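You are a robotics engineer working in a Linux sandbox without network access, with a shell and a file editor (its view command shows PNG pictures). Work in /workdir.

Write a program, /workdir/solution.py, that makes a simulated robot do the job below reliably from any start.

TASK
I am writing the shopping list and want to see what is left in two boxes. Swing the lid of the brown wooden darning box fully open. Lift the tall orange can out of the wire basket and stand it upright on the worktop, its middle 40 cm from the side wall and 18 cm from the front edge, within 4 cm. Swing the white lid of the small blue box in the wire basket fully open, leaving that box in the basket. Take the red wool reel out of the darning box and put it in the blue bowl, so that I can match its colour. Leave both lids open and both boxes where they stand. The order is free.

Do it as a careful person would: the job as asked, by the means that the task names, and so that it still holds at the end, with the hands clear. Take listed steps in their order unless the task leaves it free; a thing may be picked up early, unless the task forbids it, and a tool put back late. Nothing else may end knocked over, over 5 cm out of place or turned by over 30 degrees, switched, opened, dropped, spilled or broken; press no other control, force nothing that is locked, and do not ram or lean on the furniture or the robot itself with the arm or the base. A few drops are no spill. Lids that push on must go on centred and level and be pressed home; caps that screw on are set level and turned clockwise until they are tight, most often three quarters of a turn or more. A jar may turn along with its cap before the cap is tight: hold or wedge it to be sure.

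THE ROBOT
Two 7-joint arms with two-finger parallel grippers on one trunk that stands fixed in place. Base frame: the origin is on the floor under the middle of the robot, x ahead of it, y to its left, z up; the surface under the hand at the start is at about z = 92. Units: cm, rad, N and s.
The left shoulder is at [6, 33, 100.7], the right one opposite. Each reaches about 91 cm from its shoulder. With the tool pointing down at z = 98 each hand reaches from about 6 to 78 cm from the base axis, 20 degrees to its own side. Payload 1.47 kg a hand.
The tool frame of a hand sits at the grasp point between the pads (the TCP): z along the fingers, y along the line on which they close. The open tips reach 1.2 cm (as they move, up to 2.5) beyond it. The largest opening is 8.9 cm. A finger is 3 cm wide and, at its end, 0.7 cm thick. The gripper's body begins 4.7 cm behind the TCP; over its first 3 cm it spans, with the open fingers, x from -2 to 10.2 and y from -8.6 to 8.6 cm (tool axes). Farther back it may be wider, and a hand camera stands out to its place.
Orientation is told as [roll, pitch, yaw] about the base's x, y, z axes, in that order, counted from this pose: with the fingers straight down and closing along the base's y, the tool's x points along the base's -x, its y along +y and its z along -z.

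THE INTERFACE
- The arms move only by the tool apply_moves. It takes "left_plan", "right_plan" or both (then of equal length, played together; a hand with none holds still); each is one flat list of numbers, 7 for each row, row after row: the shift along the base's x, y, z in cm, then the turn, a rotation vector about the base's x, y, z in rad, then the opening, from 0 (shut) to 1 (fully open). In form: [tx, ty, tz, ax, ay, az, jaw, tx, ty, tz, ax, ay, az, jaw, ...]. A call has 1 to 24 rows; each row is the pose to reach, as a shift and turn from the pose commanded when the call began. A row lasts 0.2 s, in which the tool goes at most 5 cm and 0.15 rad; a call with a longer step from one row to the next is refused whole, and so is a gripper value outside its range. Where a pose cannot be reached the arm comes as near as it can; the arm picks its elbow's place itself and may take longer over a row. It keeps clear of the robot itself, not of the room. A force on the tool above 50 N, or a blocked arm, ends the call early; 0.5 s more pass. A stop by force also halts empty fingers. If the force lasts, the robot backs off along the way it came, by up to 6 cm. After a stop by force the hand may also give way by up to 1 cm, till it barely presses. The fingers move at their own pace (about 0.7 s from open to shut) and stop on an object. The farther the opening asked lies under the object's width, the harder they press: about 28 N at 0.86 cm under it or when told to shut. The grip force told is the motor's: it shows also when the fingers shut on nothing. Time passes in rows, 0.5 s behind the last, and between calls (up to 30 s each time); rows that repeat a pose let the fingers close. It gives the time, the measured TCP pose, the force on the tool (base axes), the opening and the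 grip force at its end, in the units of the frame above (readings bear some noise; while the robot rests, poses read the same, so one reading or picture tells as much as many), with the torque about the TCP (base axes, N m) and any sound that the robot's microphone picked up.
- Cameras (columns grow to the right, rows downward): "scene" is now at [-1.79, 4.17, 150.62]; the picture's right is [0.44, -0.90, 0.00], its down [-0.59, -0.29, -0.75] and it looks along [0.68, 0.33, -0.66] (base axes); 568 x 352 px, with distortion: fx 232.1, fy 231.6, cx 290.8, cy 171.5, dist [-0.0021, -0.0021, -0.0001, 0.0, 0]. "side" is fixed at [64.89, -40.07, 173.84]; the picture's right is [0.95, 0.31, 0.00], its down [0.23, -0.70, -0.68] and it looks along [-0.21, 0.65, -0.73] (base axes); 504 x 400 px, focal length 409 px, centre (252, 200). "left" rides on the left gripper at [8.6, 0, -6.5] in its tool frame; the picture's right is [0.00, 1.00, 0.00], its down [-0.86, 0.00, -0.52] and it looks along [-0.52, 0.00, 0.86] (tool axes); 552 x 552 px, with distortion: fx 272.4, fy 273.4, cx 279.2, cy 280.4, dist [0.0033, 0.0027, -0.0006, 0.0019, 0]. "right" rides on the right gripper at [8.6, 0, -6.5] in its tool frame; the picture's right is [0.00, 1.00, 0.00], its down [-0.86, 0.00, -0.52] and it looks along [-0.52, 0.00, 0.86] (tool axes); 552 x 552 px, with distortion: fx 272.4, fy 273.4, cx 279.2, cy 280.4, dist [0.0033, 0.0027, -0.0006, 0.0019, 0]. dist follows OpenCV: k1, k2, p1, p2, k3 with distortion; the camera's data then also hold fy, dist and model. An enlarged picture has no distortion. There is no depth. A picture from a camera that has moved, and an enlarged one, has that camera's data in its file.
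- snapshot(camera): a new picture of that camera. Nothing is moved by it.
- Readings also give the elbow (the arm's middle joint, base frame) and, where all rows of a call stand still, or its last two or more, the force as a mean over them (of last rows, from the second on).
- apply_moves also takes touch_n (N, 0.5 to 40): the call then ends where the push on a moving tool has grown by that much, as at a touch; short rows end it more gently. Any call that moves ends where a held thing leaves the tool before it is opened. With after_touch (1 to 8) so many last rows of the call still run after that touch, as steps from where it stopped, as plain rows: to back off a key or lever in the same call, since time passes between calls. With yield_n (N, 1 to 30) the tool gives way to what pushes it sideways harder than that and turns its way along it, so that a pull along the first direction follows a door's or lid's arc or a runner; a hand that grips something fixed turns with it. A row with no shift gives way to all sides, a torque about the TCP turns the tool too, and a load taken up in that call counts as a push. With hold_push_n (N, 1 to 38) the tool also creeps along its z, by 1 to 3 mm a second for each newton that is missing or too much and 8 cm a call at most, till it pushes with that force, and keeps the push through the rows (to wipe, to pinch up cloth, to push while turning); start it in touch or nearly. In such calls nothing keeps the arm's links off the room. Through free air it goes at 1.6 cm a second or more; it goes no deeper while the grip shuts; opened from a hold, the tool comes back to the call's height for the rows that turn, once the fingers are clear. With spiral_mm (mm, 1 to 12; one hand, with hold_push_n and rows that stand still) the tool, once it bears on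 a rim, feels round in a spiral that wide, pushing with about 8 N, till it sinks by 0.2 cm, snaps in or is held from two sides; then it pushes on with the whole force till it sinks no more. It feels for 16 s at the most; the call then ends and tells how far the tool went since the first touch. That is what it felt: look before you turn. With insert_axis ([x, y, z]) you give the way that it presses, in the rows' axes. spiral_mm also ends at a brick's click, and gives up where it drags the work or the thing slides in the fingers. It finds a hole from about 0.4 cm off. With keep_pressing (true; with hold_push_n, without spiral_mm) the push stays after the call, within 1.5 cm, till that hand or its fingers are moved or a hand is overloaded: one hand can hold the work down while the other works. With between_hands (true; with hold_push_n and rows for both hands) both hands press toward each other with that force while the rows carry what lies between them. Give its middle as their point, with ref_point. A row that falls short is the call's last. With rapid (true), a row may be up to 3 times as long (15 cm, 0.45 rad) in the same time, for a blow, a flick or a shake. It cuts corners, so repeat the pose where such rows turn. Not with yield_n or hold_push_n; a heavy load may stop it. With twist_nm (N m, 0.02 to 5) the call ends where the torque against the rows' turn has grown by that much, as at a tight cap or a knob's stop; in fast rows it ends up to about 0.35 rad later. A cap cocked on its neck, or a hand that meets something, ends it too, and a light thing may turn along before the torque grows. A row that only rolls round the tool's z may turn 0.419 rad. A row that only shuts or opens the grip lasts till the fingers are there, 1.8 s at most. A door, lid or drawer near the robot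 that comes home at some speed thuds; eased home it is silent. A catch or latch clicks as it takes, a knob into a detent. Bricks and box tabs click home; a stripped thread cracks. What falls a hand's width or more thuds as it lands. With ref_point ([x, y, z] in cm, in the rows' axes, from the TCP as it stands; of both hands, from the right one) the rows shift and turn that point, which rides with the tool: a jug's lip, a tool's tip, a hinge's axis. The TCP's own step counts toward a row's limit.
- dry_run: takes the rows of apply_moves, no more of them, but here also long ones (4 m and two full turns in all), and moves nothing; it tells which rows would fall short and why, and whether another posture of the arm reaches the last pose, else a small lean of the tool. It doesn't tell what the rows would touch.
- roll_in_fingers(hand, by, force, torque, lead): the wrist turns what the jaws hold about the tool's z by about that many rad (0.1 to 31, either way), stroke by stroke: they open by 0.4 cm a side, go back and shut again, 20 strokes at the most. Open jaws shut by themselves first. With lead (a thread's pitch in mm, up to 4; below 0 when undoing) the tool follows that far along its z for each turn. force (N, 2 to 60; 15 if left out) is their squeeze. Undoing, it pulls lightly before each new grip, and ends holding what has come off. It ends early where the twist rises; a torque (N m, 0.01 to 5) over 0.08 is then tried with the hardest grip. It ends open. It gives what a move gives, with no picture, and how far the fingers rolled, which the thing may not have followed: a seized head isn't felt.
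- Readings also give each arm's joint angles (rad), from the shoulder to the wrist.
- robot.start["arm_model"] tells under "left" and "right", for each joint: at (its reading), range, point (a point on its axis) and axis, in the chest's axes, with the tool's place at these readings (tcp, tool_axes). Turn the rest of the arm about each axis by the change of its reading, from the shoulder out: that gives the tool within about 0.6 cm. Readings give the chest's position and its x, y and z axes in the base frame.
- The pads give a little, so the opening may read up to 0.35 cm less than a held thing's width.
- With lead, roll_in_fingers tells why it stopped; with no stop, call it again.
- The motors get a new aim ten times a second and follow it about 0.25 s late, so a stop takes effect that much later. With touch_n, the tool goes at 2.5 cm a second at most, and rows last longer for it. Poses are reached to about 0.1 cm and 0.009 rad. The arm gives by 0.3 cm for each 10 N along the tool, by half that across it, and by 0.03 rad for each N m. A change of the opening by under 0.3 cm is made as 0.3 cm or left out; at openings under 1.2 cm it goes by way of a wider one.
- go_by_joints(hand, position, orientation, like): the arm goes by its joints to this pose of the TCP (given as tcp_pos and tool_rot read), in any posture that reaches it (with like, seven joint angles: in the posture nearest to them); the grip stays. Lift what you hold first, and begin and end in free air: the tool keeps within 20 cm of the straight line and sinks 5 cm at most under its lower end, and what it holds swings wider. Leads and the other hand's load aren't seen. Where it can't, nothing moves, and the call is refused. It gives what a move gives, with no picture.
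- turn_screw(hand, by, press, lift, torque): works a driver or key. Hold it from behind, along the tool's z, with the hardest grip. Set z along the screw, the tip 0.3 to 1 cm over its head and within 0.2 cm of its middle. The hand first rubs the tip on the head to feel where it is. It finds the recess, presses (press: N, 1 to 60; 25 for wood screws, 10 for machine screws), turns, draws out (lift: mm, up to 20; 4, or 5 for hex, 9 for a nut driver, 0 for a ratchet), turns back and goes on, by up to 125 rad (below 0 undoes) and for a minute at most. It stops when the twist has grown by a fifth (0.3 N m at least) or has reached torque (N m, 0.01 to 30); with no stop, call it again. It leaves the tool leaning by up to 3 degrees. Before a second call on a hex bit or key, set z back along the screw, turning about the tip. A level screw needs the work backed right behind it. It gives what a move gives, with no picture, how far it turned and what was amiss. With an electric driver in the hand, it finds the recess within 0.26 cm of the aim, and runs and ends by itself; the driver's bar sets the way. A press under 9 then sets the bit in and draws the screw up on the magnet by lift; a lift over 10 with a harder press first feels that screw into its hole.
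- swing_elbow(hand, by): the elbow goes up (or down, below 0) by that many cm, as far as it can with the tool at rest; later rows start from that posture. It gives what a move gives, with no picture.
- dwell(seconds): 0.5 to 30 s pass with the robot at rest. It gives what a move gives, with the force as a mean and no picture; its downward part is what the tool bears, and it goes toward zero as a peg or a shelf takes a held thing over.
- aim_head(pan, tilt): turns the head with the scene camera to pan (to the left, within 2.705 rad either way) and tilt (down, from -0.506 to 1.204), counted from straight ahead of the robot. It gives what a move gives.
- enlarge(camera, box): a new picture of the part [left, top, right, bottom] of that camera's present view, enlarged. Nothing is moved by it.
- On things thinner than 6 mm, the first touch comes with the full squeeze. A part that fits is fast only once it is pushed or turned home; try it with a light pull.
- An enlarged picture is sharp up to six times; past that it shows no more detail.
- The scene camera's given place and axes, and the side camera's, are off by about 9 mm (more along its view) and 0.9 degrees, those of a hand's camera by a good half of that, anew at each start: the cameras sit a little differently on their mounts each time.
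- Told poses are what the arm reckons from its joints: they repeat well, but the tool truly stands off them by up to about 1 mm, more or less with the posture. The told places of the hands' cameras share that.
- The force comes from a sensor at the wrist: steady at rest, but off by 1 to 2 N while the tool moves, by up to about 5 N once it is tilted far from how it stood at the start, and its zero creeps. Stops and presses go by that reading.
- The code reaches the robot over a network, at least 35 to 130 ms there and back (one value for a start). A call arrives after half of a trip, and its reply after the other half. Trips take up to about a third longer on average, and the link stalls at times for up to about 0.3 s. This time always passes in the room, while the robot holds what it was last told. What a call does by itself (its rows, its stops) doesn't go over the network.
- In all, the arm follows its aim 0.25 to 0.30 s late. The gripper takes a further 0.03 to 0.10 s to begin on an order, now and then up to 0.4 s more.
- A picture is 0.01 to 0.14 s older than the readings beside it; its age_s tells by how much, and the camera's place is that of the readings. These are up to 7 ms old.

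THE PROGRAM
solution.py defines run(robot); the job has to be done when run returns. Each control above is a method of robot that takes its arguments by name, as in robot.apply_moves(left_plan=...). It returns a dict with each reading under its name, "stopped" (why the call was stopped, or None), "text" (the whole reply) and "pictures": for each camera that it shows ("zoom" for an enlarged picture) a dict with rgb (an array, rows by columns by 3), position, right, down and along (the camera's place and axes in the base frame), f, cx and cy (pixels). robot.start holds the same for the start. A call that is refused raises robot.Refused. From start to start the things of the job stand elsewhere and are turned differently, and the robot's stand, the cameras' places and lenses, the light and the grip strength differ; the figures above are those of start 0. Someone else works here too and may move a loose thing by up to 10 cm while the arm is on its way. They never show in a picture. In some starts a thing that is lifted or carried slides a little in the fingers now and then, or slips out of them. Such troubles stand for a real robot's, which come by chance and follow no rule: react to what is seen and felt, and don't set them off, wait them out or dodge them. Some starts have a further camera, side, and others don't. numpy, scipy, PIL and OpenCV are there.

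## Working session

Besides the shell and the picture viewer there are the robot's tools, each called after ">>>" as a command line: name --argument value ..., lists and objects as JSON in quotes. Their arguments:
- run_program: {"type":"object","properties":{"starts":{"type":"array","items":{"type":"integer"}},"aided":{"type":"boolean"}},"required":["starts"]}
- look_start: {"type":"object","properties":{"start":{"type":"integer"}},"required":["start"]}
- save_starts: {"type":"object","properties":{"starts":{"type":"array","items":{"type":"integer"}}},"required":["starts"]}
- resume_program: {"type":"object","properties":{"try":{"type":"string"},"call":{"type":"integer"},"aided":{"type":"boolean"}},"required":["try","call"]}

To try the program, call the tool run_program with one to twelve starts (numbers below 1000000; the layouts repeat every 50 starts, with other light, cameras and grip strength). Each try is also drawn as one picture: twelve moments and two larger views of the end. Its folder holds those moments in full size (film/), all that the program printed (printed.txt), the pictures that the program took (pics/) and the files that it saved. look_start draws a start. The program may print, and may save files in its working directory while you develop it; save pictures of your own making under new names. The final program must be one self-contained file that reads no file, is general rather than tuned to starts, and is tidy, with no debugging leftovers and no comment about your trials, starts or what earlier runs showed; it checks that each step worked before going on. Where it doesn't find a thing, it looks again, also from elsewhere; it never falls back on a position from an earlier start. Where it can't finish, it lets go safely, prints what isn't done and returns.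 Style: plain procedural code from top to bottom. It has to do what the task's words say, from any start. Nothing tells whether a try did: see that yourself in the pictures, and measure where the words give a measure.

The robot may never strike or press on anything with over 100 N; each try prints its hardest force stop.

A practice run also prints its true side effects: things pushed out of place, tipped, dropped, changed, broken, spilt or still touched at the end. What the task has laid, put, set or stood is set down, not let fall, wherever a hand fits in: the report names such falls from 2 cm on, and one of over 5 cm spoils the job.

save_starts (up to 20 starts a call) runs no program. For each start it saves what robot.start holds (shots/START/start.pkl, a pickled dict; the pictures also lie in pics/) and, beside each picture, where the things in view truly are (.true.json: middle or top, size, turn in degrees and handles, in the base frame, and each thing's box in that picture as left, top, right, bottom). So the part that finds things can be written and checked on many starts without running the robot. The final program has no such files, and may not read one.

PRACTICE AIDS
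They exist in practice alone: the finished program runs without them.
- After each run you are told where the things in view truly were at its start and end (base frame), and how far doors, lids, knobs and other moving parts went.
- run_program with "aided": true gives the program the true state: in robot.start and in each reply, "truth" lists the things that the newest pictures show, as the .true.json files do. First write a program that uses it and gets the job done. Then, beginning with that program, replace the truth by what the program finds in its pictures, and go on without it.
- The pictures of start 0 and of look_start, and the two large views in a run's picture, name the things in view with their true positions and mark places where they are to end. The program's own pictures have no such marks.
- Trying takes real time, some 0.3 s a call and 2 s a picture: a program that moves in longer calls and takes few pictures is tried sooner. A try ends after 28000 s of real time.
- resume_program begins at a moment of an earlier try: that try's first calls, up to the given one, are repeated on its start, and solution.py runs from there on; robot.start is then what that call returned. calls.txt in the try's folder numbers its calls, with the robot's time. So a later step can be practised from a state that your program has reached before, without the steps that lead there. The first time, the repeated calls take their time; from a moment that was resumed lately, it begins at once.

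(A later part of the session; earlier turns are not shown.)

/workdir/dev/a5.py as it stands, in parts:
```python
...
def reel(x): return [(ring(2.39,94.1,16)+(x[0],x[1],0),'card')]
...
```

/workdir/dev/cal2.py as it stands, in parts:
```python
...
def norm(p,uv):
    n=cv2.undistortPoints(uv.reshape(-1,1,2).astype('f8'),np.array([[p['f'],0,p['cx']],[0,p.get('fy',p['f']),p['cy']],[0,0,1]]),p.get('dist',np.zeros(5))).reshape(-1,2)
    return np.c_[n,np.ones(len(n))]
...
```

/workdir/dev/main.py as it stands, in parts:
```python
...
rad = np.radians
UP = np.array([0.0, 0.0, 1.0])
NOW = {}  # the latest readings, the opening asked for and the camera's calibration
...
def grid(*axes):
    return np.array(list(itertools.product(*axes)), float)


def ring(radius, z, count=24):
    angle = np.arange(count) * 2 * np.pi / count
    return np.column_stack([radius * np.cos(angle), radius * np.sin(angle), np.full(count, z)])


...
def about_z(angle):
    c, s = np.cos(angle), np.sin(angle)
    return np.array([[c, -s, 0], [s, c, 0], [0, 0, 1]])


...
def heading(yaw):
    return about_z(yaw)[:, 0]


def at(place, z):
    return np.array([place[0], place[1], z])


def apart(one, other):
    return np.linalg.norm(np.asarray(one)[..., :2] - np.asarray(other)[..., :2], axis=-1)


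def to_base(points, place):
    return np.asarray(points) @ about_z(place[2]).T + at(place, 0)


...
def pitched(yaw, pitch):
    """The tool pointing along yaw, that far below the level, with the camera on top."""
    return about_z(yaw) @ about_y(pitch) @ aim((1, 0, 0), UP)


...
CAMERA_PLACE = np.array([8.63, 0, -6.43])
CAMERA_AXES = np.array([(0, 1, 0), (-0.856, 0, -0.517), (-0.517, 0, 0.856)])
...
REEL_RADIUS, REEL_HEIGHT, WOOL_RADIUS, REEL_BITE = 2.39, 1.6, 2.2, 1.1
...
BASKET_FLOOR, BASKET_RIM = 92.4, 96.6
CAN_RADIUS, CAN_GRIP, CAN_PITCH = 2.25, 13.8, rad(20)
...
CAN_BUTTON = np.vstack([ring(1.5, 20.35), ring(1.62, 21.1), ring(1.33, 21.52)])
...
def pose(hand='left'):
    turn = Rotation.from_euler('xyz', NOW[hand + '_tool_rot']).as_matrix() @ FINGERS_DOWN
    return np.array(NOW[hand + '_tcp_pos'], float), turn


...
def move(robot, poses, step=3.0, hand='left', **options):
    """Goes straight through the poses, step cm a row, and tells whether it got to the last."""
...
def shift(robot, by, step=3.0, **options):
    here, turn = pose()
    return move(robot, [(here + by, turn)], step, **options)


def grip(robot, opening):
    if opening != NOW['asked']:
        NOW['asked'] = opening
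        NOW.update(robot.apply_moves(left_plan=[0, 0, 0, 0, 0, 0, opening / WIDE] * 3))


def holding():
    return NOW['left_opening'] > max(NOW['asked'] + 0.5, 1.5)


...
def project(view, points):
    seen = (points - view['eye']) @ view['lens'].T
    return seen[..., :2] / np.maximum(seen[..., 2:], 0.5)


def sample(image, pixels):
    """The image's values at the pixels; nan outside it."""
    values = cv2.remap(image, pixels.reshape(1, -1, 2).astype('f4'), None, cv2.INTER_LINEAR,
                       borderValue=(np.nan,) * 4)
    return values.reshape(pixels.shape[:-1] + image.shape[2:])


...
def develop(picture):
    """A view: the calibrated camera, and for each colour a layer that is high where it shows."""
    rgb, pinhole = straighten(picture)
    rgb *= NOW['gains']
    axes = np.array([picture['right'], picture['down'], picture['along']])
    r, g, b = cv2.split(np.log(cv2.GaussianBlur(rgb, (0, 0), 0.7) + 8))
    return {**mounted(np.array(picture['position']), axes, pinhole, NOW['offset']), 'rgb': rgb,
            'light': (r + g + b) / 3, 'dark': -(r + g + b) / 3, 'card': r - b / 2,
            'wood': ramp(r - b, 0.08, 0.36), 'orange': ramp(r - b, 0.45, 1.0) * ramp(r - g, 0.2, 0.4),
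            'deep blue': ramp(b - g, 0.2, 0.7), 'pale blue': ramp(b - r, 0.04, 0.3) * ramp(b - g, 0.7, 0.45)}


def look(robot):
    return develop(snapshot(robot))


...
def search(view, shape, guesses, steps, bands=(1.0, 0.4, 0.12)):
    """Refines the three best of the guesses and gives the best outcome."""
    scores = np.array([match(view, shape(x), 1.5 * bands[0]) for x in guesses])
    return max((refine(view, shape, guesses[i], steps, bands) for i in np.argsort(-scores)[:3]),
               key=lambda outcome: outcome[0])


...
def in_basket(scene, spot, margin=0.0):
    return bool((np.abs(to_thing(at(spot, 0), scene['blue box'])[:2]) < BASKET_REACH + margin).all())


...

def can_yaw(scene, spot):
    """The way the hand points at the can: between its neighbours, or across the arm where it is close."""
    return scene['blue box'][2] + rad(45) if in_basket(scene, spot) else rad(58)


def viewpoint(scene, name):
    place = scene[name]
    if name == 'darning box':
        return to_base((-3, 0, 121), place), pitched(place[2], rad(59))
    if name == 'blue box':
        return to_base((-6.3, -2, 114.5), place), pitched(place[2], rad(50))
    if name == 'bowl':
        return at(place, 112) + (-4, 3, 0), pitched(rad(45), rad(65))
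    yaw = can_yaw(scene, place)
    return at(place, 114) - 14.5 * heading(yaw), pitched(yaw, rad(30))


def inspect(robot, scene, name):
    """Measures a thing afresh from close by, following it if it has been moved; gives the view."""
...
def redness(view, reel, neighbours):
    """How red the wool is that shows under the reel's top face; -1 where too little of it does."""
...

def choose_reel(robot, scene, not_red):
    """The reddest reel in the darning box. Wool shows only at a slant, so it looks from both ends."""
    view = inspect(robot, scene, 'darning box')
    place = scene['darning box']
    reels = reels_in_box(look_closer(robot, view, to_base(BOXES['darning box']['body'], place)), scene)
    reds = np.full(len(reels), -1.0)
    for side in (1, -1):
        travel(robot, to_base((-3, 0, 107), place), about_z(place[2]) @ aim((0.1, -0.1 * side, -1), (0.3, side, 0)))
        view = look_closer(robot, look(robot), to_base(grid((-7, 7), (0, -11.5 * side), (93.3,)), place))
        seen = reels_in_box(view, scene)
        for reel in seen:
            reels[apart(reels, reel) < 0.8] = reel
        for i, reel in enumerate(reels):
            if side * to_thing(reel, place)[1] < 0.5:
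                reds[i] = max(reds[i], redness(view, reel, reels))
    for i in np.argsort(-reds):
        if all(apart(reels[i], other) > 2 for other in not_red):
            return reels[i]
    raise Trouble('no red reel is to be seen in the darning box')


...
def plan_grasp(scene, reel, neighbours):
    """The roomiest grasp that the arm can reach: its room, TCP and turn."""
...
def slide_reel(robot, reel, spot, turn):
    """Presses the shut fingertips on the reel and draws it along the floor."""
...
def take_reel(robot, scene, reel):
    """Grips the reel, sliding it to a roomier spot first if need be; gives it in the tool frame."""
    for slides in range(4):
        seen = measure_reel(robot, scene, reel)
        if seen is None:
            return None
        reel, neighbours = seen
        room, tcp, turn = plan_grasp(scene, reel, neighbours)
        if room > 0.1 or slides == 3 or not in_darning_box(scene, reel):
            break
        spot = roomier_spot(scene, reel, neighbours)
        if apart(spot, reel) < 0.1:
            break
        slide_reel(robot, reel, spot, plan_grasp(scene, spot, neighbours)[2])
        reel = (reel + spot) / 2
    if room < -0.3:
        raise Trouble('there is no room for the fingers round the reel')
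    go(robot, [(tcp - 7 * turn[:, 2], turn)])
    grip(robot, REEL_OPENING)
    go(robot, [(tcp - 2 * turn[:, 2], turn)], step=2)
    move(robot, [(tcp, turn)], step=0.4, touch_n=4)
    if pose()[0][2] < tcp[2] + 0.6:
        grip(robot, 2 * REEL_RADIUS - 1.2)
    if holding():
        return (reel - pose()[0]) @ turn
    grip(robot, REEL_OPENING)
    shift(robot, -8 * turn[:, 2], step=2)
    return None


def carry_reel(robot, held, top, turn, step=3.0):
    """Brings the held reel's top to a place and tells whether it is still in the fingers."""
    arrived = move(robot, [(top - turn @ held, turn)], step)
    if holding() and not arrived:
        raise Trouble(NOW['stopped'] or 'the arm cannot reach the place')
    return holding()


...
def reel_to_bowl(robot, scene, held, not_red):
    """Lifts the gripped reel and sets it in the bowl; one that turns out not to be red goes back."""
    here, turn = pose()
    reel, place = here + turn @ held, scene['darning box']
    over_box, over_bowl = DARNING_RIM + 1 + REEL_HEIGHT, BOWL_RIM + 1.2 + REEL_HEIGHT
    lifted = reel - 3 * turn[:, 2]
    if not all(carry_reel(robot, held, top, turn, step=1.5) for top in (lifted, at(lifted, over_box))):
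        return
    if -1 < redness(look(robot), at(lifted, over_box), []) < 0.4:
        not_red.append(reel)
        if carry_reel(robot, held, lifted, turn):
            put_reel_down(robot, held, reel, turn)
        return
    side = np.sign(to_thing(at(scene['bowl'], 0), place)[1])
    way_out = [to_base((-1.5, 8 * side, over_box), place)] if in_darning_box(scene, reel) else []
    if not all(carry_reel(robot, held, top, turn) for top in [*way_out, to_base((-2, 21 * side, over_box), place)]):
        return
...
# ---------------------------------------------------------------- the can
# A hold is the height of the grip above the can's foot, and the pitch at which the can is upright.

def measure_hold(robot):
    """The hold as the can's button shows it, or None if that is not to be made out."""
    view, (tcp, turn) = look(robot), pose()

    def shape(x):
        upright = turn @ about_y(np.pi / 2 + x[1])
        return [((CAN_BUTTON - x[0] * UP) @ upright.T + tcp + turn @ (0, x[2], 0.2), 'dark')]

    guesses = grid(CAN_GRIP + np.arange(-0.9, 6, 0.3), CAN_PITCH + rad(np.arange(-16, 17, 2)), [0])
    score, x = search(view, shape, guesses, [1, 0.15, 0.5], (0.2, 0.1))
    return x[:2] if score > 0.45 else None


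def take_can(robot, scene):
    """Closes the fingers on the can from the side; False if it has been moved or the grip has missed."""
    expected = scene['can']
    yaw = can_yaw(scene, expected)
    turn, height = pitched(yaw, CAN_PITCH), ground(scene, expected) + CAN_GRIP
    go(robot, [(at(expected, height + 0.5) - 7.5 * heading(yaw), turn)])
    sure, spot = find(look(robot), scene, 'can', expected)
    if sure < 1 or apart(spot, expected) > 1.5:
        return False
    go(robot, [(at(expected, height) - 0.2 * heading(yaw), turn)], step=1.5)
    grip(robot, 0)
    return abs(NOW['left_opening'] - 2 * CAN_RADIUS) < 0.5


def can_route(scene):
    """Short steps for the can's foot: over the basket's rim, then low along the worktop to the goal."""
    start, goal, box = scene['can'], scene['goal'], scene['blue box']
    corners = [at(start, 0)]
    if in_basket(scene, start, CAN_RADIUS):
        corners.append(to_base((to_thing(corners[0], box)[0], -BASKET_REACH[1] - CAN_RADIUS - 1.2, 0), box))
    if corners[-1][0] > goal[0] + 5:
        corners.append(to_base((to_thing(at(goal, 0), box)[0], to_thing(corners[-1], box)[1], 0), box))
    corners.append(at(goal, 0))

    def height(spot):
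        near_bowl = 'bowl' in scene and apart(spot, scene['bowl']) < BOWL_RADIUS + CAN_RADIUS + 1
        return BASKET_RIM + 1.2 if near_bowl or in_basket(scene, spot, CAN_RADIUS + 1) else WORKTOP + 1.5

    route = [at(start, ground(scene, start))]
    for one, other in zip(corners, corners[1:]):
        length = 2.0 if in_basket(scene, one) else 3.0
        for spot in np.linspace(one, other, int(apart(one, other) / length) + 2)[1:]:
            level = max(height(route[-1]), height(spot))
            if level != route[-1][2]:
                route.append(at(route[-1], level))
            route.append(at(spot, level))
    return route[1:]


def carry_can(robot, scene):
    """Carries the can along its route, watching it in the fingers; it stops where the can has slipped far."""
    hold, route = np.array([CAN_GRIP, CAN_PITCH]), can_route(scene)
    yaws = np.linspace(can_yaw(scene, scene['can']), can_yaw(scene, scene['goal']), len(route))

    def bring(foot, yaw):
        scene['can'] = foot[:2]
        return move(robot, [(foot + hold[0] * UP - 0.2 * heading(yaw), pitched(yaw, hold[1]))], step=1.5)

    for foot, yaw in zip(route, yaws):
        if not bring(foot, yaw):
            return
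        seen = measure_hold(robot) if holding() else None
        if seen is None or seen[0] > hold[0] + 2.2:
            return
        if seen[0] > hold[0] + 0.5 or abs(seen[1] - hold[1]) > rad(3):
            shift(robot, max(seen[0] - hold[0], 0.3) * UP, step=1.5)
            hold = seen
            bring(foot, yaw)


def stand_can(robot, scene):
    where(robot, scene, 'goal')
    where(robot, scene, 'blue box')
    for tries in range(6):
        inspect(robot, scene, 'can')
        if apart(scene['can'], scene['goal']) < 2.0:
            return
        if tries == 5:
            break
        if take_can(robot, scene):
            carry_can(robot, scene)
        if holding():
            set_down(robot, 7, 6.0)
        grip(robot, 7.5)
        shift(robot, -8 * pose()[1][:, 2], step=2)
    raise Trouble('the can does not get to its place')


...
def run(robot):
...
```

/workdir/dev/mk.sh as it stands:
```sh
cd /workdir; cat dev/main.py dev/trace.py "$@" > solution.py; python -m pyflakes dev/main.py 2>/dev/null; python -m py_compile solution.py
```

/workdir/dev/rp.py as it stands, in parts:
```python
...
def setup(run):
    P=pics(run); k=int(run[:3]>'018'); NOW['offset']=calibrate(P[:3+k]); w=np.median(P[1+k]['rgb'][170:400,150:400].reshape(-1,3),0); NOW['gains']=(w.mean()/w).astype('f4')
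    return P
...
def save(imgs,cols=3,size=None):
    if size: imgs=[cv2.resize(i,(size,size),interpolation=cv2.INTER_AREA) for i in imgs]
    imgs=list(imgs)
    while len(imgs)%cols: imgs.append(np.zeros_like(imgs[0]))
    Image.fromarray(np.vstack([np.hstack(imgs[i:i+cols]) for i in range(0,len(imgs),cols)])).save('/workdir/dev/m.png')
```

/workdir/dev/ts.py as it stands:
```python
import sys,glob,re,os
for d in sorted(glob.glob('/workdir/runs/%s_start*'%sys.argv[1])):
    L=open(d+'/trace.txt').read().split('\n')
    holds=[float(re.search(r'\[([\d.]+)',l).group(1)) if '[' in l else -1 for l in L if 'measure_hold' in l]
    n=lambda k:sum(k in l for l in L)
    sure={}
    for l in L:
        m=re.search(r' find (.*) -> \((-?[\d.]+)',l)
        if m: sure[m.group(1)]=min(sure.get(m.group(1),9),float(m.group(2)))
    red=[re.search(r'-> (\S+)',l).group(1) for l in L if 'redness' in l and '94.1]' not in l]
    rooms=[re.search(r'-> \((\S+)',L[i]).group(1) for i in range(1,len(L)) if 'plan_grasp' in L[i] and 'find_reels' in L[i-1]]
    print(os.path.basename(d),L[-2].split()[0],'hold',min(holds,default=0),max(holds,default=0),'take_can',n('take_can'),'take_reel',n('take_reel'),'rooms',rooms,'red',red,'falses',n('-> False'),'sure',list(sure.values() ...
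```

View /workdir/dev/m.png

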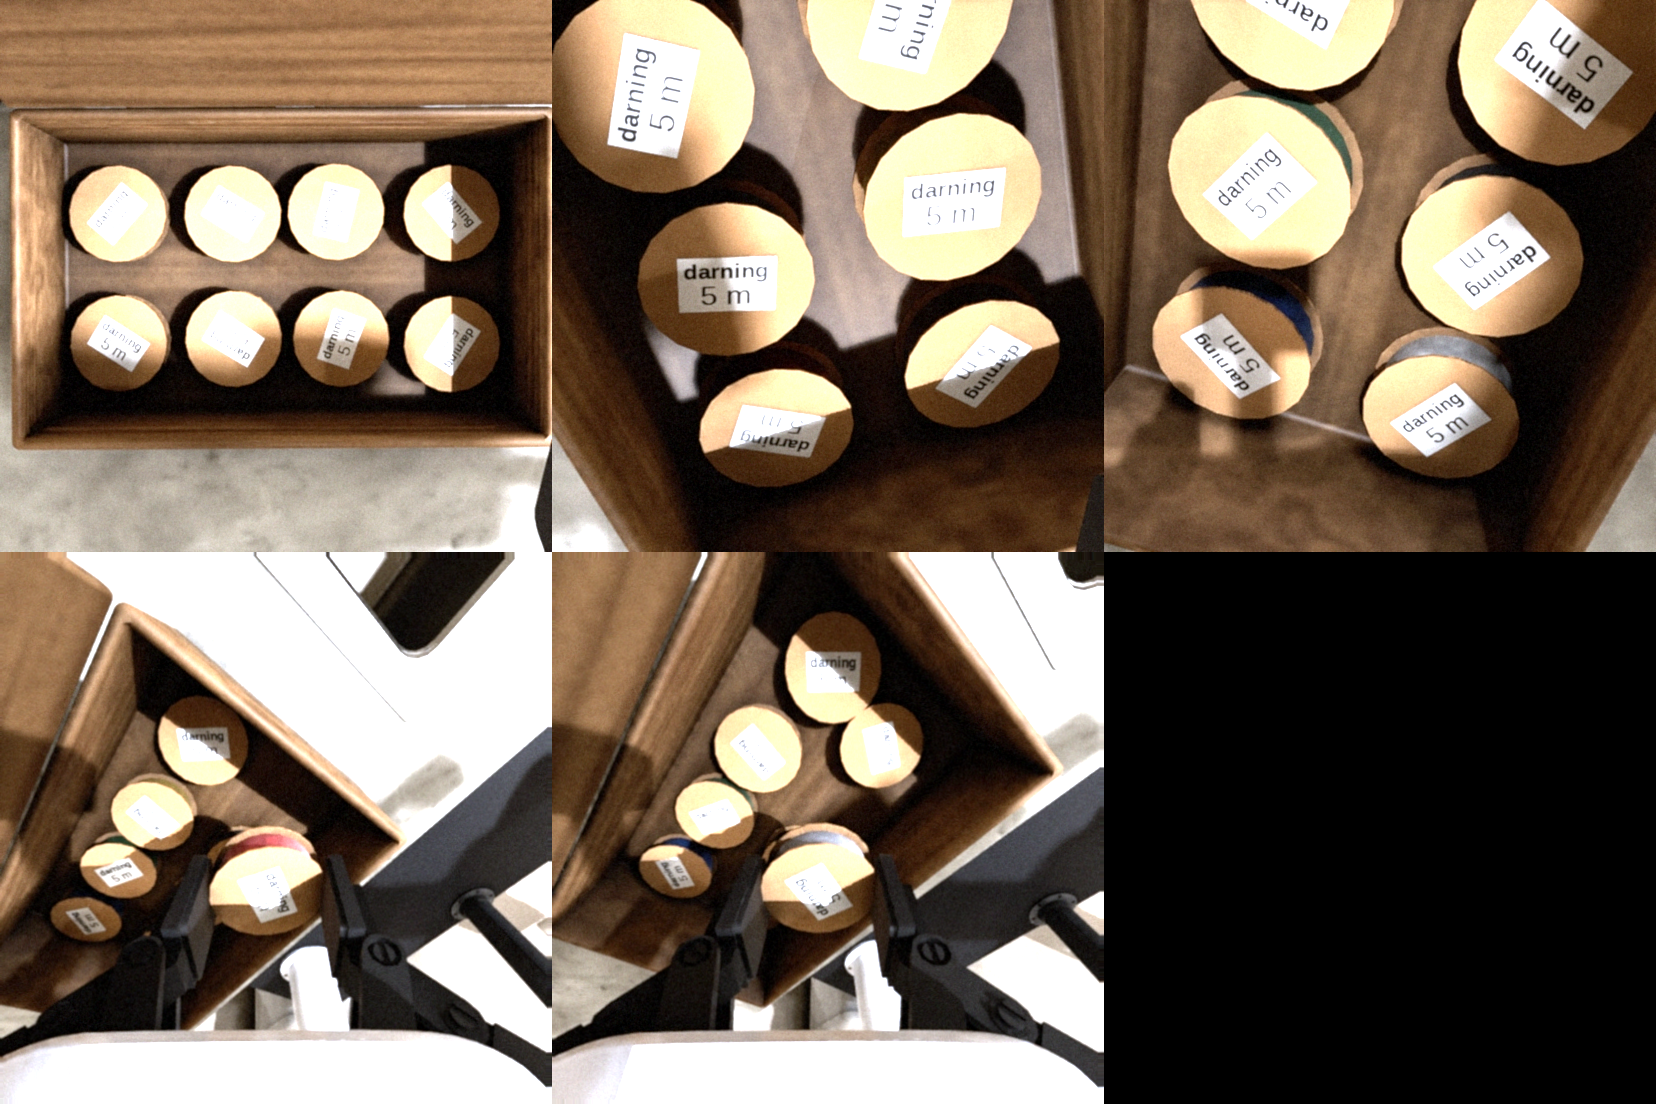

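```bash
cd /workdir/dev; cat > c6.py <<'EOF'
from rp import *
from multiprocessing import Pool
def wool(view, reel, neighbours):
    wool = np.vstack([ring(WOOL_RADIUS, z, 72) for z in np.arange(-1.25, -0.3, 0.1)])
    toward = (view['eye'] - reel)[:2] / apart(view['eye'], reel)
    wool = wool[wool[:, :2] @ toward > 0.6 * WOOL_RADIUS] + reel
    rays = view['eye'] - wool
    over_tops = wool + rays * (reel[2] - wool[:, 2:]) / rays[:, 2:]
    wool = wool[apart(over_tops[:, None], np.vstack([reel, *neighbours])).min(1) > REEL_RADIUS + 0.2]
    px=project(view,wool)
    return sample(cv2.GaussianBlur(view['rgb'], (0, 0), 1), px),px
def one(run):
    P=setup(run); T=open(f'/workdir/runs/{run}/trace.txt').read()
    R=[np.array(eval(x)) for x in re.findall(r'redness (\[.*101.6\])',T)]
    L=[p for p in P if 'left' in p['name'] and 107<p['position'][2]<111 and abs(p['position'][1]-R[0][1])<8]; o=[]; ims=[]
    for r,p in zip(R,L):
        v=develop(p); c,px=wool(v,r,[]); r_,g,b=np.log(c+.3).T; red=r_-g-abs(g-b)/2
        o.append(np.round(np.percentile(red,[50,75,90]),2).tolist())
        im=np.clip(v['rgb']*1.5,0,255).astype('u1'); m=px.mean(0).astype(int); h=cv2.convexHull(px.astype('f4'))
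        for q in px[::9]: im[int(q[1]),int(q[0])]=(0,255,0)
        ims.append(cv2.resize(im[m[1]-30:m[1]+30,m[0]-60:m[0]+60],None,fx=2,fy=2))
    return run[4:]+' '+str(o),ims
if __name__=='__main__':
    cv2.setNumThreads(1)
    with Pool(2) as pool: R=pool.map(one,[os.path.basename(d) for d in sorted(glob.glob('/workdir/runs/01[6-9]_start*'))])
    print('; '.join(r[0][5:] for r in R)); save([i for r in R for i in r[1]],6)
EOF
OMP_NUM_THREADS=1 python c6.py
```

```text
4 [[0.65, 0.87, 1.05]]; 10 [[0.78, 0.96, 1.17]]; 13 [[0.85, 1.14, 1.25]]; 14 [[0.84, 1.2, 1.44]]; 19 [[0.78, 0.96, 1.02]]; 30 [[0.55, 0.89, 1.11]]; 46 [[0.81, 0.95, 1.1]]; 5 [[0.83, 0.98, 1.09]]; 9 [[0.94, 1.21, 1.37]]; 51 [[0.67, 0.89, 1.04]]; 52 [[1.01, 1.27, 1.31]]; 53 [[0.63, 1.0, 1.22]]; 56 [[0.87, 1.17, 1.32]]; 57 [[0.77, 0.91, 1.05]]; 58 [[0.97, 1.15, 1.19]]; 61 [[0.81, 1.02, 1.16]]; 62 [[0.82, 1.0, 1.15]]; 65 [[0.84, 0.93, 1.04]]; 66 [[0.83, 0.95, 1.11]]; 67 [[0.93, 1.16, 1.45]]; 68 [[0.88, 1.11, 1.3]]; 70 [[0.93, 1.17, 1.24]]; 71 [[0.25, 0.47, 0.7], [0.09, 0.1, 0.11]]; 72 [[0.83, 1.0, 1.13]]; 73 [[0.71, 0.92, 1.05]]; 74 [[0.79, 0.91, 1.07]]; 75 [[0.6, 0.79, 0.83]]; 76 [[1.09, 1.24, 1.35]]; 77 [[0.89, 1.25, 1.48]]; 78 [[0.7, 0.88, 0.99]]; 79 [[0.84, 1.04, 1.2]]; 81 [[0.9, 1.11, 1.15]]; 82 [[0.48, 0.84, 1.05]]
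```

View /workdir/dev/m.png

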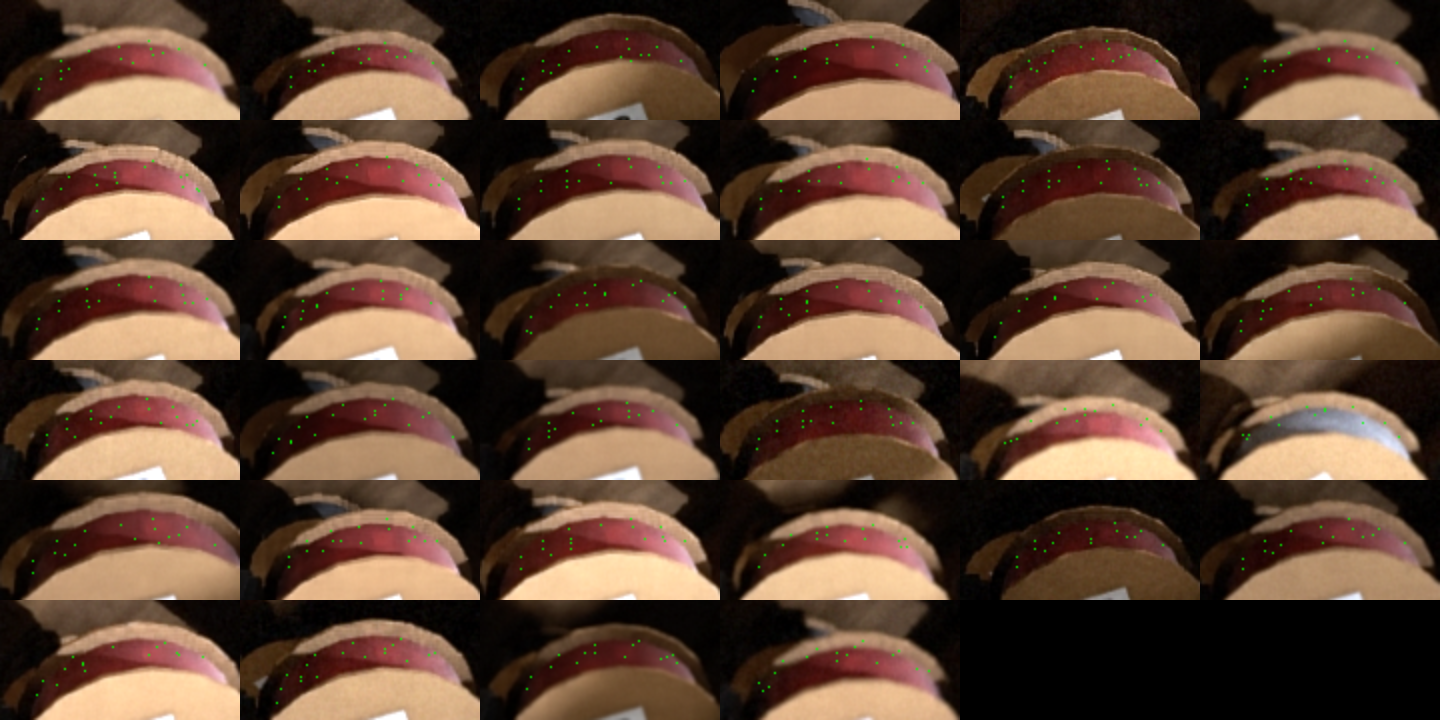

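```bash
cd /workdir; python - <<'EOF'
p='dev/main.py'; s=open(p).read()
def rep(a,b):
    global s
    assert s.count(a)==1,a
    s=s.replace(a,b)
rep("""'card': r - b / 2,
""","""'card': r - b / 2, 'red': r - g - abs(g - b) / 2,
""")
rep('''def choose_reel(''','''def shows_red(view, reel):
    """Whether the lifted reel has red wool anywhere on its side."""
    side = np.vstack([ring(WOOL_RADIUS, z, 72) for z in np.arange(-2, 0.5, 0.1)])
    side = side[side[:, :2] @ (view['eye'] - reel)[:2] > 0] + reel
    return np.nanpercentile(sample(view['red'], project(view, side)), 93) > 0.35


def choose_reel(''')
rep("if -1 < redness(look(robot), at(lifted, over_box), []) < 0.4:","if not shows_red(look(robot), at(lifted, over_box)):")
rep("if all(apart(reels[i], other) > 2 for other in not_red):","if reds[i] > 0.6 and all(apart(reels[i], other) > 2 for other in not_red):")
rep("if room > 0.1 or slides == 3","if room > 0.02 or slides == 3")
rep("""        if apart(spot, reel) < 0.1:
            break
        slide_reel(robot, reel, spot, plan_grasp(scene, spot, neighbours)[2])
""","""        room_there, _, turn_there = plan_grasp(scene, spot, neighbours)
        if room_there < max(room + 0.05, -0.3):
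            break
        slide_reel(robot, reel, spot, turn_there)
""")
open(p,'w').write(s)
EOF
cd dev; python - <<'EOF'
s=open('c6.py').read()
a=s.index("        v=develop(p); c,px"); b=s.index("    return run[4:]")
s=s[:a]+"""        v=develop(p); side = np.vstack([ring(WOOL_RADIUS, z, 72) for z in np.arange(-2, 0.5, 0.1)]); side = side[side[:, :2] @ (v['eye'] - r)[:2] > 0] + r
        o.append(round(float(np.nanpercentile(sample(v['red'], project(v, side)), 93)),2))
"""+s[b:]
s=s.replace("; save([i for r in R for i in r[1]],6)","")
open('c7.py','w').write(s)
EOF
OMP_NUM_THREADS=1 python c7.py; for s in 76 77; do grep -A80 take_can ../runs/019_start$s/trace.txt | cut -c1-170 | awk '/measure_hold|False|find can|take_can/' | sed 's/measure_hold  ->//g;s/stopped in row/row/;s/(left.*as much//' | tr '\n' ';'; echo; done
```

```text
4 [0.73]; 10 [0.71]; 13 [0.82]; 14 [0.87]; 19 [0.75]; 30 [0.73]; 46 [0.74]; 5 [0.8]; 9 [0.81]; 51 [0.75]; 52 [0.88]; 53 [0.79]; 56 [0.82]; 57 [0.7]; 58 [0.79]; 61 [0.76]; 62 [0.72]; 65 [0.73]; 66 [0.74]; 67 [0.79]; 68 [0.75]; 70 [0.83]; 71 [0.59, 0.21]; 72 [0.72]; 73 [0.78]; 74 [0.72]; 75 [0.65]; 76 [0.82]; 77 [0.76]; 78 [0.66]; 79 [0.76]; 81 [0.77]; 82 [0.76]
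98.8 take_can  -> True ;100.8  None ;103.2 move [65.53, 51.95, 104.62] -> False row 8  F [3.6, 0.7, -1.0] w 4.35  ;110.5 find can -> (1.60 [65.56, 52.0]) ;112.2 find can -> (1.54 [65.49, 51.89]) ;115.8 take_can  -> True ;117.2  [13.89, 0.34] ;118.5  [13.86, 0.34] ;119.8  [13.87, 0.34] ;121.0  [13.88, 0.34] ;122.3  [13.88, 0.33] ;123.5  [13.91, 0.33] ;125.0  [13.91, 0.33] ;126.3  [13.9, 0.33] ;127.6  [13.92, 0.33] ;128.8  [13.84, 0.33] ;130.1  [13.79, 0.34] ;131.4  [13.85, 0.34] ;132.7  [13.93, 0.33] ;133.9  [13.86, 0.33] ;135.2  [13.84, 0.33] ;136.5  [13.84, 0.34] ;137.8  [13.85, 0.34] ;139.0  [13.82, 0.34] ;140.3  [13.9, 0.33] ;141.6  [14.05, 0.33] ;142.8  [14.01, 0.33] ;145.1 move [39.75, 29.71, 100.21] -> False row 7  F [3.8, 0.8, -0.5] w 4.33  ;152.2 find can -> (1.63 [39.84, 29.84]) ;
99.2 take_can  -> True ;100.6  [13.77, 0.32] ;101.9  [13.77, 0.33] ;103.2  [13.81, 0.32] ;104.5  [13.77, 0.32] ;105.8  [13.73, 0.33] ;107.0  [13.73, 0.33] ;108.5  [13.77, 0.32] ;109.8  [13.76, 0.32] ;111.0  [13.78, 0.32] ;112.3  [13.76, 0.32] ;113.6  [13.76, 0.33] ;114.9  [13.69, 0.32] ;116.2  [13.74, 0.32] ;117.5  [13.72, 0.33] ;118.8  [13.79, 0.32] ;120.1  [13.82, 0.32] ;121.5  [13.77, 0.32] ;122.8  [13.77, 0.33] ;124.1  [13.79, 0.32] ;126.0  [15.17, 0.18] ;129.3  [14.93, 0.21] ;130.6  [14.93, 0.21] ;132.8 move [44.62, 34.49, 101.69] -> False row 7  F [-0.2, 1.7, 0.9] w 4.32  ;140.3 find can -> (1.68 [46.49, 37.46]) ;141.7 find can -> (1.52 [46.53, 37.54]) ;143.5 find can -> (1.50 [46.55, 37.47]) ;147.2 take_can  -> True ;148.3  [13.78, 0.32] ;149.6  [13.78, 0.32] ;150.8  [13.7, 0.32] ;153.1 move [44.62, 34.53, 100.33] -> False row 7  F [-0.2, 1.1, 1.2] w 4.32  ;160.2 find can -> (1.56 [44.84, 34.66]) ;
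```

```bash
cd /workdir; sed -i 's/93) > 0.35/93) > 0.4/' dev/main.py; grep -A9 "^124.1 move" runs/019_start77/trace.txt | cut -c1-120; cd dev; cat > c8.py <<'EOF'
from rp import *
P=setup('019_start77')
k=[i for i,p in enumerate(P) if abs(p['along'][2]+np.sin(0.18+0.543))<.03]; print(k)
i=k[0]; L=P[i-2:i+2]+[P[i+2]]
print([(p['name'],p['position'],p['along']) for p in L])
P=setup('019_start76'); L.append([p for p in P if 120<p['position'][2]<123 and p['along'][2]>-.85][1])
save([cv2.convertScaleAbs(p['rgb'],alpha=1.5) for p in L],size=480)
EOF
python c8.py
```

```text
124.1 move [44.48, 40.75, 107.3] -> True  F [-0.4, 1.2, -0.7] w 4.44  
124.1 measure_hold  -> [13.79, 0.32] 
126.0 move [44.53, 38.67, 107.3] -> True  F [-0.1, 1.1, 1.1] w 4.32  
126.0 measure_hold  -> [15.17, 0.18] 
127.1 move [44.51, 38.57, 108.66] -> True  F [-0.1, 1.0, -0.6] w 4.32  
128.2 move [44.53, 38.67, 108.67] -> True  F [-0.6, 1.2, -1.0] w 4.32  
129.3 move [44.58, 36.58, 108.67] -> True  F [-0.2, 1.6, -0.7] w 4.32  
129.3 measure_hold  -> [14.93, 0.21] 
130.6 move [44.62, 34.5, 108.67] -> True  F [0.1, 1.4, -0.7] w 4.32  
130.6 measure_hold  -> [14.93, 0.21] 
[40, 41]
[('126_left', [42.78, 38.24, 117.62], [0.3487, 0.5218, -0.7785]), ('128_left', [42.88, 35.94, 117.52], [0.3421, 0.5309, -0.7753]), ('132_left', [42.16, 32.5, 118.16], [0.3993, 0.6318, -0.6644]), ('134_left', [42.09, 30.41, 118.26], [0.3997, 0.6363, -0.6599]), ('143_left', [36.5, 21.3, 124.6], [0.2526, 0.4106, -0.8762])]
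```

View /workdir/dev/m.png

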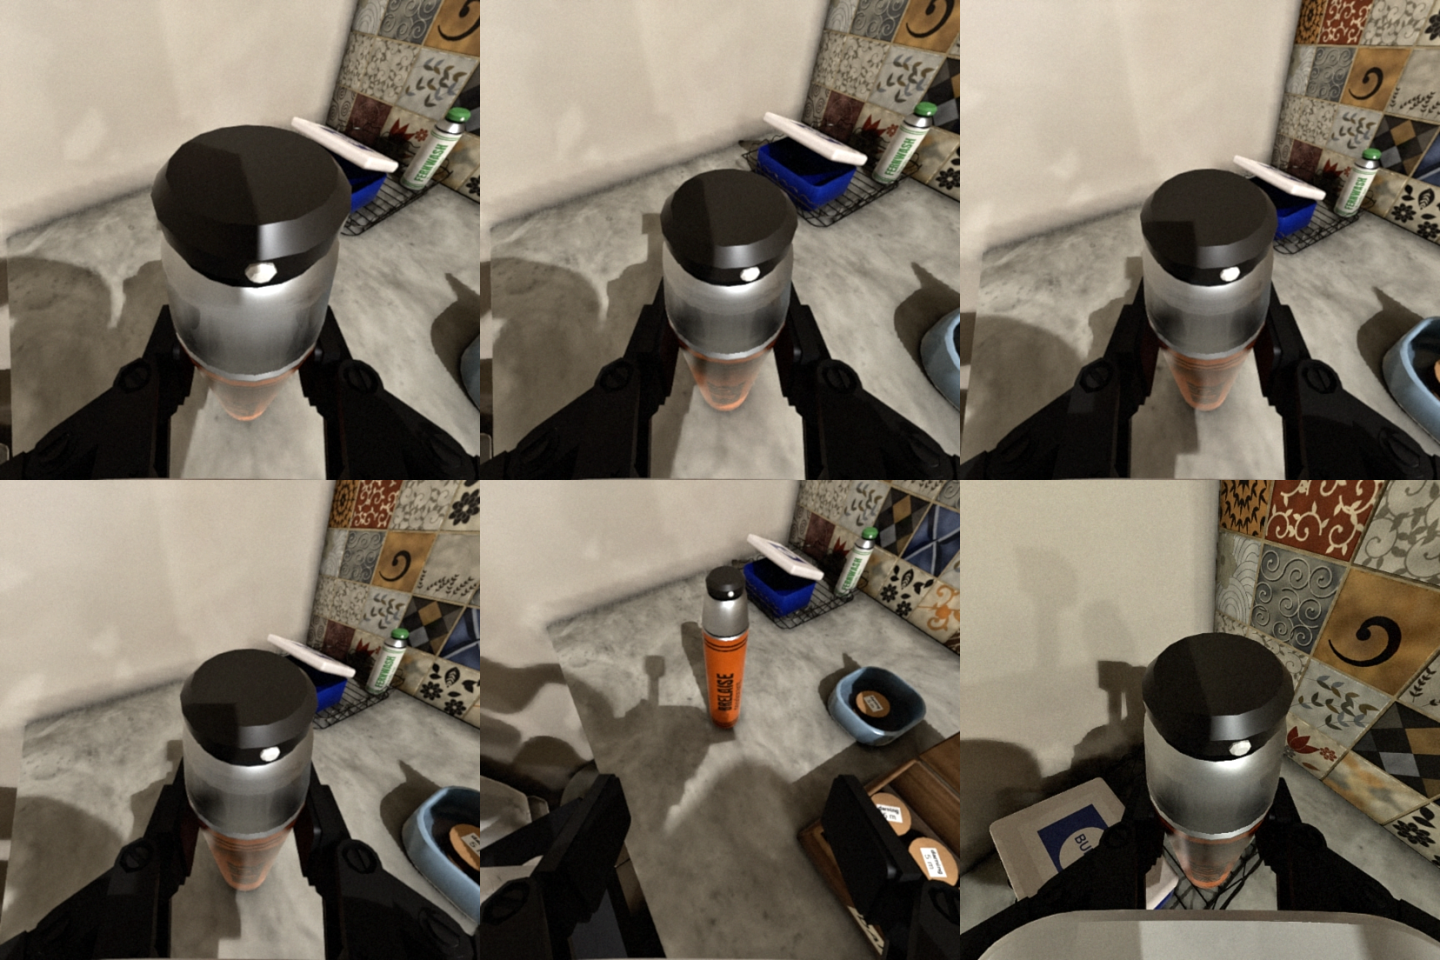

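```bash
cd /workdir; python - <<'EOF'
p='dev/main.py'; s=open(p).read()
def rep(a,b):
    global s
    assert s.count(a)==1,a
    s=s.replace(a,b)
def between(a,b,new):
    global s
    i=s.index(a); j=s.index(b,i); s=s[:i]+new+s[j:]
between("def can_yaw(","def viewpoint(",'''def can_yaw(scene, spot):
    """The way the hand points at the can: between its neighbours in the basket, else across the arm,
    but always so that the wrist passes the corner of the darning box's open lid."""
    yaw = scene['blue box'][2] + rad(45) if in_basket(scene, spot, CAN_RADIUS) else rad(58)
    if 'darning box' in scene:
        x, y = spot[:2] - to_base((11.6, 12, 0), scene['darning box'])[:2]
        yaw = min(yaw, np.arctan2(abs(y), x) - np.arcsin(min(10 / np.hypot(x, y), 0.9)))
    return yaw


''')
between("# A hold is the height","def take_can(",'''
def measure_hold(robot):
    """Where the held can's button shows it to be: ahead of the TCP, to its left and below it; or None."""
    view, (tcp, turn) = look(robot), pose()
    axes = about_z(np.arctan2(turn[1, 2], turn[0, 2])) * (1, 1, -1)

    def shape(hold):
        return [(CAN_BUTTON + tcp + axes @ hold, 'dark')]

    guesses = grid(np.arange(-1.5, 2.6, 0.25), [0], CAN_GRIP + np.arange(-1, 6.5, 0.25))
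    score, hold = search(view, shape, guesses, [1, 0.5, 1], (0.2, 0.1))
    return hold if score > 0.45 else None


''')
between("def carry_can(","def stand_can(",'''def carry_can(robot, scene):
    """Carries the can along its route and watches it in the fingers. After a slide it stops where the
    can may be set down; over the basket's rim or the bowl it makes up for the slide and goes on."""
    start, first, slide = scene['can'], measure_hold(robot), np.zeros(3)
    if first is None:
        return
    for foot in can_route(scene):
        scene['can'], yaw = foot[:2], can_yaw(scene, foot)
        tcp = foot + (CAN_GRIP + slide[2]) * UP - (0.2 + slide[0]) * heading(yaw)
        if not move(robot, [(tcp, pitched(yaw, CAN_PITCH))], step=1.5) or not holding():
            return
        hold = measure_hold(robot)
        if hold is None or hold[2] > first[2] + slide[2] + 2.2:
            return
        if np.linalg.norm(hold - first) > 0.8:
            if foot[2] < BASKET_RIM or apart(foot, start) < 0.1:
                return
            shift(robot, max(hold[2] - first[2] - slide[2], 0) * UP, step=1.5)
            slide = hold - first


''')
rep("""    for tries in range(6):
        inspect(robot, scene, 'can')
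        if apart(scene['can'], scene['goal']) < 2.0:
            return
        if tries == 5:""","""    for tries in range(9):
        inspect(robot, scene, 'can')
        if apart(scene['can'], scene['goal']) < 2.0:
            return
        if tries == 8:""")
rep("length = 2.0 if in_basket(scene, one) else 3.0","length = 2.0 if in_basket(scene, one) else 2.6")
open(p,'w').write(s)
EOF
cd dev; cat > c9.py <<'EOF'
from rp import *
from multiprocessing import Pool
def one(run):
    P=setup(run); o=[]
    for p in P:
        if 'left' in p['name'] and -.83<p['along'][2]<-.6 and p['position'][2]>116 and p['position'][2]<123 and p['along'][0]>.2:
            cam=np.array([p['right'],p['down'],p['along']]); turn=cam.T@CAMERA_AXES; tcp=np.array(p['position'])-turn@CAMERA_PLACE
            main.look=lambda r:develop(p); main.pose=lambda:(tcp,turn)
            o.append(measure_hold(None))
    return run[9:]+' '+' '.join('None' if h is None else '%.1f,%.1f'%(h[0],h[2]) for h in o)
if __name__=='__main__':
    cv2.setNumThreads(1)
    with Pool(2) as pool: print('\n'.join(pool.map(one,['019_start76','019_start77','018_start66','017_start13','017_start10','017_start19','019_start75'])))
EOF
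OMP_NUM_THREADS=1 python c9.py
```

```text
76 None None None 0.3,13.9 0.3,13.9 0.3,13.9 0.3,13.9 0.3,13.9 0.3,13.9 0.3,13.9 0.3,13.9 0.3,13.9 0.3,13.9 0.3,13.9 0.3,13.9 0.4,13.9 0.3,13.9 0.3,13.9 0.3,13.9 0.2,13.8 0.3,13.9 0.3,13.9 0.3,13.9 0.3,14.0
77 None 0.3,13.8 0.3,13.8 0.3,13.8 0.3,13.8 0.3,13.8 0.3,13.8 0.4,13.8 0.4,13.8 0.4,13.8 0.3,13.8 0.3,13.8 0.3,13.8 0.4,13.8 0.3,13.8 0.4,13.8 0.4,13.8 0.3,13.8 0.3,13.8 0.3,13.8 1.2,15.4 -0.1,14.9 -0.0,14.9 None 0.4,13.8 0.4,13.8 0.4,13.8
66 None None None 0.3,13.8 0.4,13.8 0.3,13.8 0.3,13.8 0.4,13.8 0.3,13.8 0.3,13.8 0.4,13.8 0.4,13.9 0.3,13.8 0.3,13.8 0.3,13.9 0.3,13.9 0.3,13.8 0.3,13.8 0.3,13.9 0.3,14.0 0.4,14.0 0.2,13.5 0.3,13.9 0.3,13.9 0.3,13.9
13 None 0.6,14.1 0.2,14.0 0.2,14.0 0.1,14.0 0.2,14.1 0.2,14.1 0.2,14.1 0.2,14.1 0.2,14.1 0.2,14.1 0.2,14.1 0.2,14.0 0.2,14.0 0.2,14.0 0.2,14.1 0.2,14.1 0.2,14.1 0.2,14.1 0.2,14.1 0.2,14.1 0.2,14.1 0.2,14.1 0.2,14.1 0.2,14.1 0.2,14.1
10 None 0.2,14.0 0.2,14.0 0.2,13.9 0.2,13.9 0.2,13.9 0.2,14.0 0.2,14.0 0.3,14.0 0.2,14.0 0.3,14.0 0.2,13.9 0.2,13.9 0.3,14.0 0.2,14.0 0.2,13.9 0.2,13.9 0.3,13.9 0.2,14.0 -0.1,13.4 0.2,14.0 0.2,14.0 0.2,14.0 0.2,14.0 0.2,14.0
19 None 0.3,13.9 0.3,13.9 0.3,13.9 0.3,13.9 0.3,13.9 0.3,13.9 0.3,13.9 0.3,13.9 0.3,13.9 0.3,13.9 0.3,13.8 0.2,13.8 0.3,13.9 0.3,13.9 0.3,13.9 0.3,13.9 0.3,13.9 0.3,13.9 0.3,13.9 0.3,14.0 0.3,14.0 0.3,14.0 0.3,13.9 0.2,13.9 0.2,13.9
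75 None 0.2,13.9 0.2,13.9 0.2,13.9 0.2,13.9 0.2,13.9 0.2,13.8 0.2,13.9 0.2,13.9 0.2,13.9 0.2,13.9 0.2,13.9 0.2,13.9 0.2,13.9 0.2,13.9 0.2,13.8 0.2,13.9 0.2,13.9 0.3,13.9 0.2,13.9 0.2,13.9 0.2,13.9 0.2,13.9 0.2,13.9
```

```bash
cd /workdir; python - <<'EOF'
p='dev/main.py'; s=open(p).read()
def rep(a,b):
    global s
    assert s.count(a)==1,a
    s=s.replace(a,b)
def between(a,b,new):
    global s
    i=s.index(a); j=s.index(b,i); s=s[:i]+new+s[j:]
between("def measure_hold(","def take_can(",'''def measure_slide(robot):
    """How far the can has slid in the fingers (ahead, to the left, down), by its button; None if it isn't seen."""
    view, (tcp, turn) = look(robot), pose()
    axes = about_z(np.arctan2(turn[1, 2], turn[0, 2])) * (1, 1, -1)

    def shape(slide):
        return [(CAN_BUTTON + tcp + axes @ (slide + (0.2, 0, CAN_GRIP)), 'dark')]

    guesses = grid(np.arange(-1.75, 2.3, 0.25), [0], np.arange(-1, 6.5, 0.25))
    score, slide = search(view, shape, guesses, [1, 0.5, 1], (0.2, 0.1))
    return slide if score > 0.45 else None


''')
between("    start, first, slide = scene['can']","def stand_can(",'''    start, slide = scene['can'], np.zeros(3)
    for foot in can_route(scene):
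        scene['can'], yaw = foot[:2], can_yaw(scene, foot)
        tcp = foot + (CAN_GRIP + slide[2]) * UP - (0.2 + slide[0]) * heading(yaw)
        if not move(robot, [(tcp, pitched(yaw, CAN_PITCH))], step=1.5) or not holding():
            return
        seen = measure_slide(robot)
        if seen is None or seen[2] > slide[2] + 2.2:
            return
        if np.linalg.norm(seen) > 0.9:
            if foot[2] < BASKET_RIM or apart(foot, start) < 0.1:
                return
            shift(robot, max(seen[2] - slide[2], 0) * UP, step=1.5)
            slide = seen


''')
open(p,'w').write(s)
EOF
sed -i 's/measure_hold/measure_slide/' dev/trace.py dev/ts.py; python - <<'EOF'
s=open('/workdir/dev/ts.py').read()
s=s.replace("float(re.search(r'\\[([\\d.]+)',l).group(1)) if '[' in l else -1","float(re.search(r'([-\\d.]+)\\]',l).group(1)) if '[' in l else -9")
open('/workdir/dev/ts.py','w').write(s)
EOF
cat > dev/drop.py <<'EOF'


def _drop():
    import os
    g = globals(); real = g['reel_to_bowl']; state = {'n': 0}
    SPOTS = [(-1.8, -4.5), (-1.6, 0.3), (0.2, 2.5), (-1.5, 7), (-1.6, 11.6), (-2, 18)]
    def patched(robot, scene, held, not_red):
        state['n'] += 1
        if state['n'] > 1: return real(robot, scene, held, not_red)
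        k = int(round((scene['darning box'][0] - 36.5) / 5)) if False else PICK(scene)
        here, turn = pose(); reel = here + turn @ held; lifted = reel - 3 * turn[:, 2]
        for top in (lifted, at(lifted, 101.6), to_base((*SPOTS[k], 101.6), scene['darning box'])): carry_reel(robot, held, top, turn)
        asked = NOW['asked']; grip(robot, 5.6); grip(robot, asked); print('DROP', k, SPOTS[k], os.getcwd())
    def PICK(scene):
        L = np.array([(57, 7), (52, 0.5), (47, 9.4), (43, 13), (57, -1.7), (41.1, 3)])
        return int(apart(L, scene['darning box']).argmin())
    g['reel_to_bowl'] = patched
    g['stand_can'] = g['open_blue_box'] = lambda *a: None
_drop()
EOF
sh dev/mk.sh dev/drop.py
```

```text
(no output)
```

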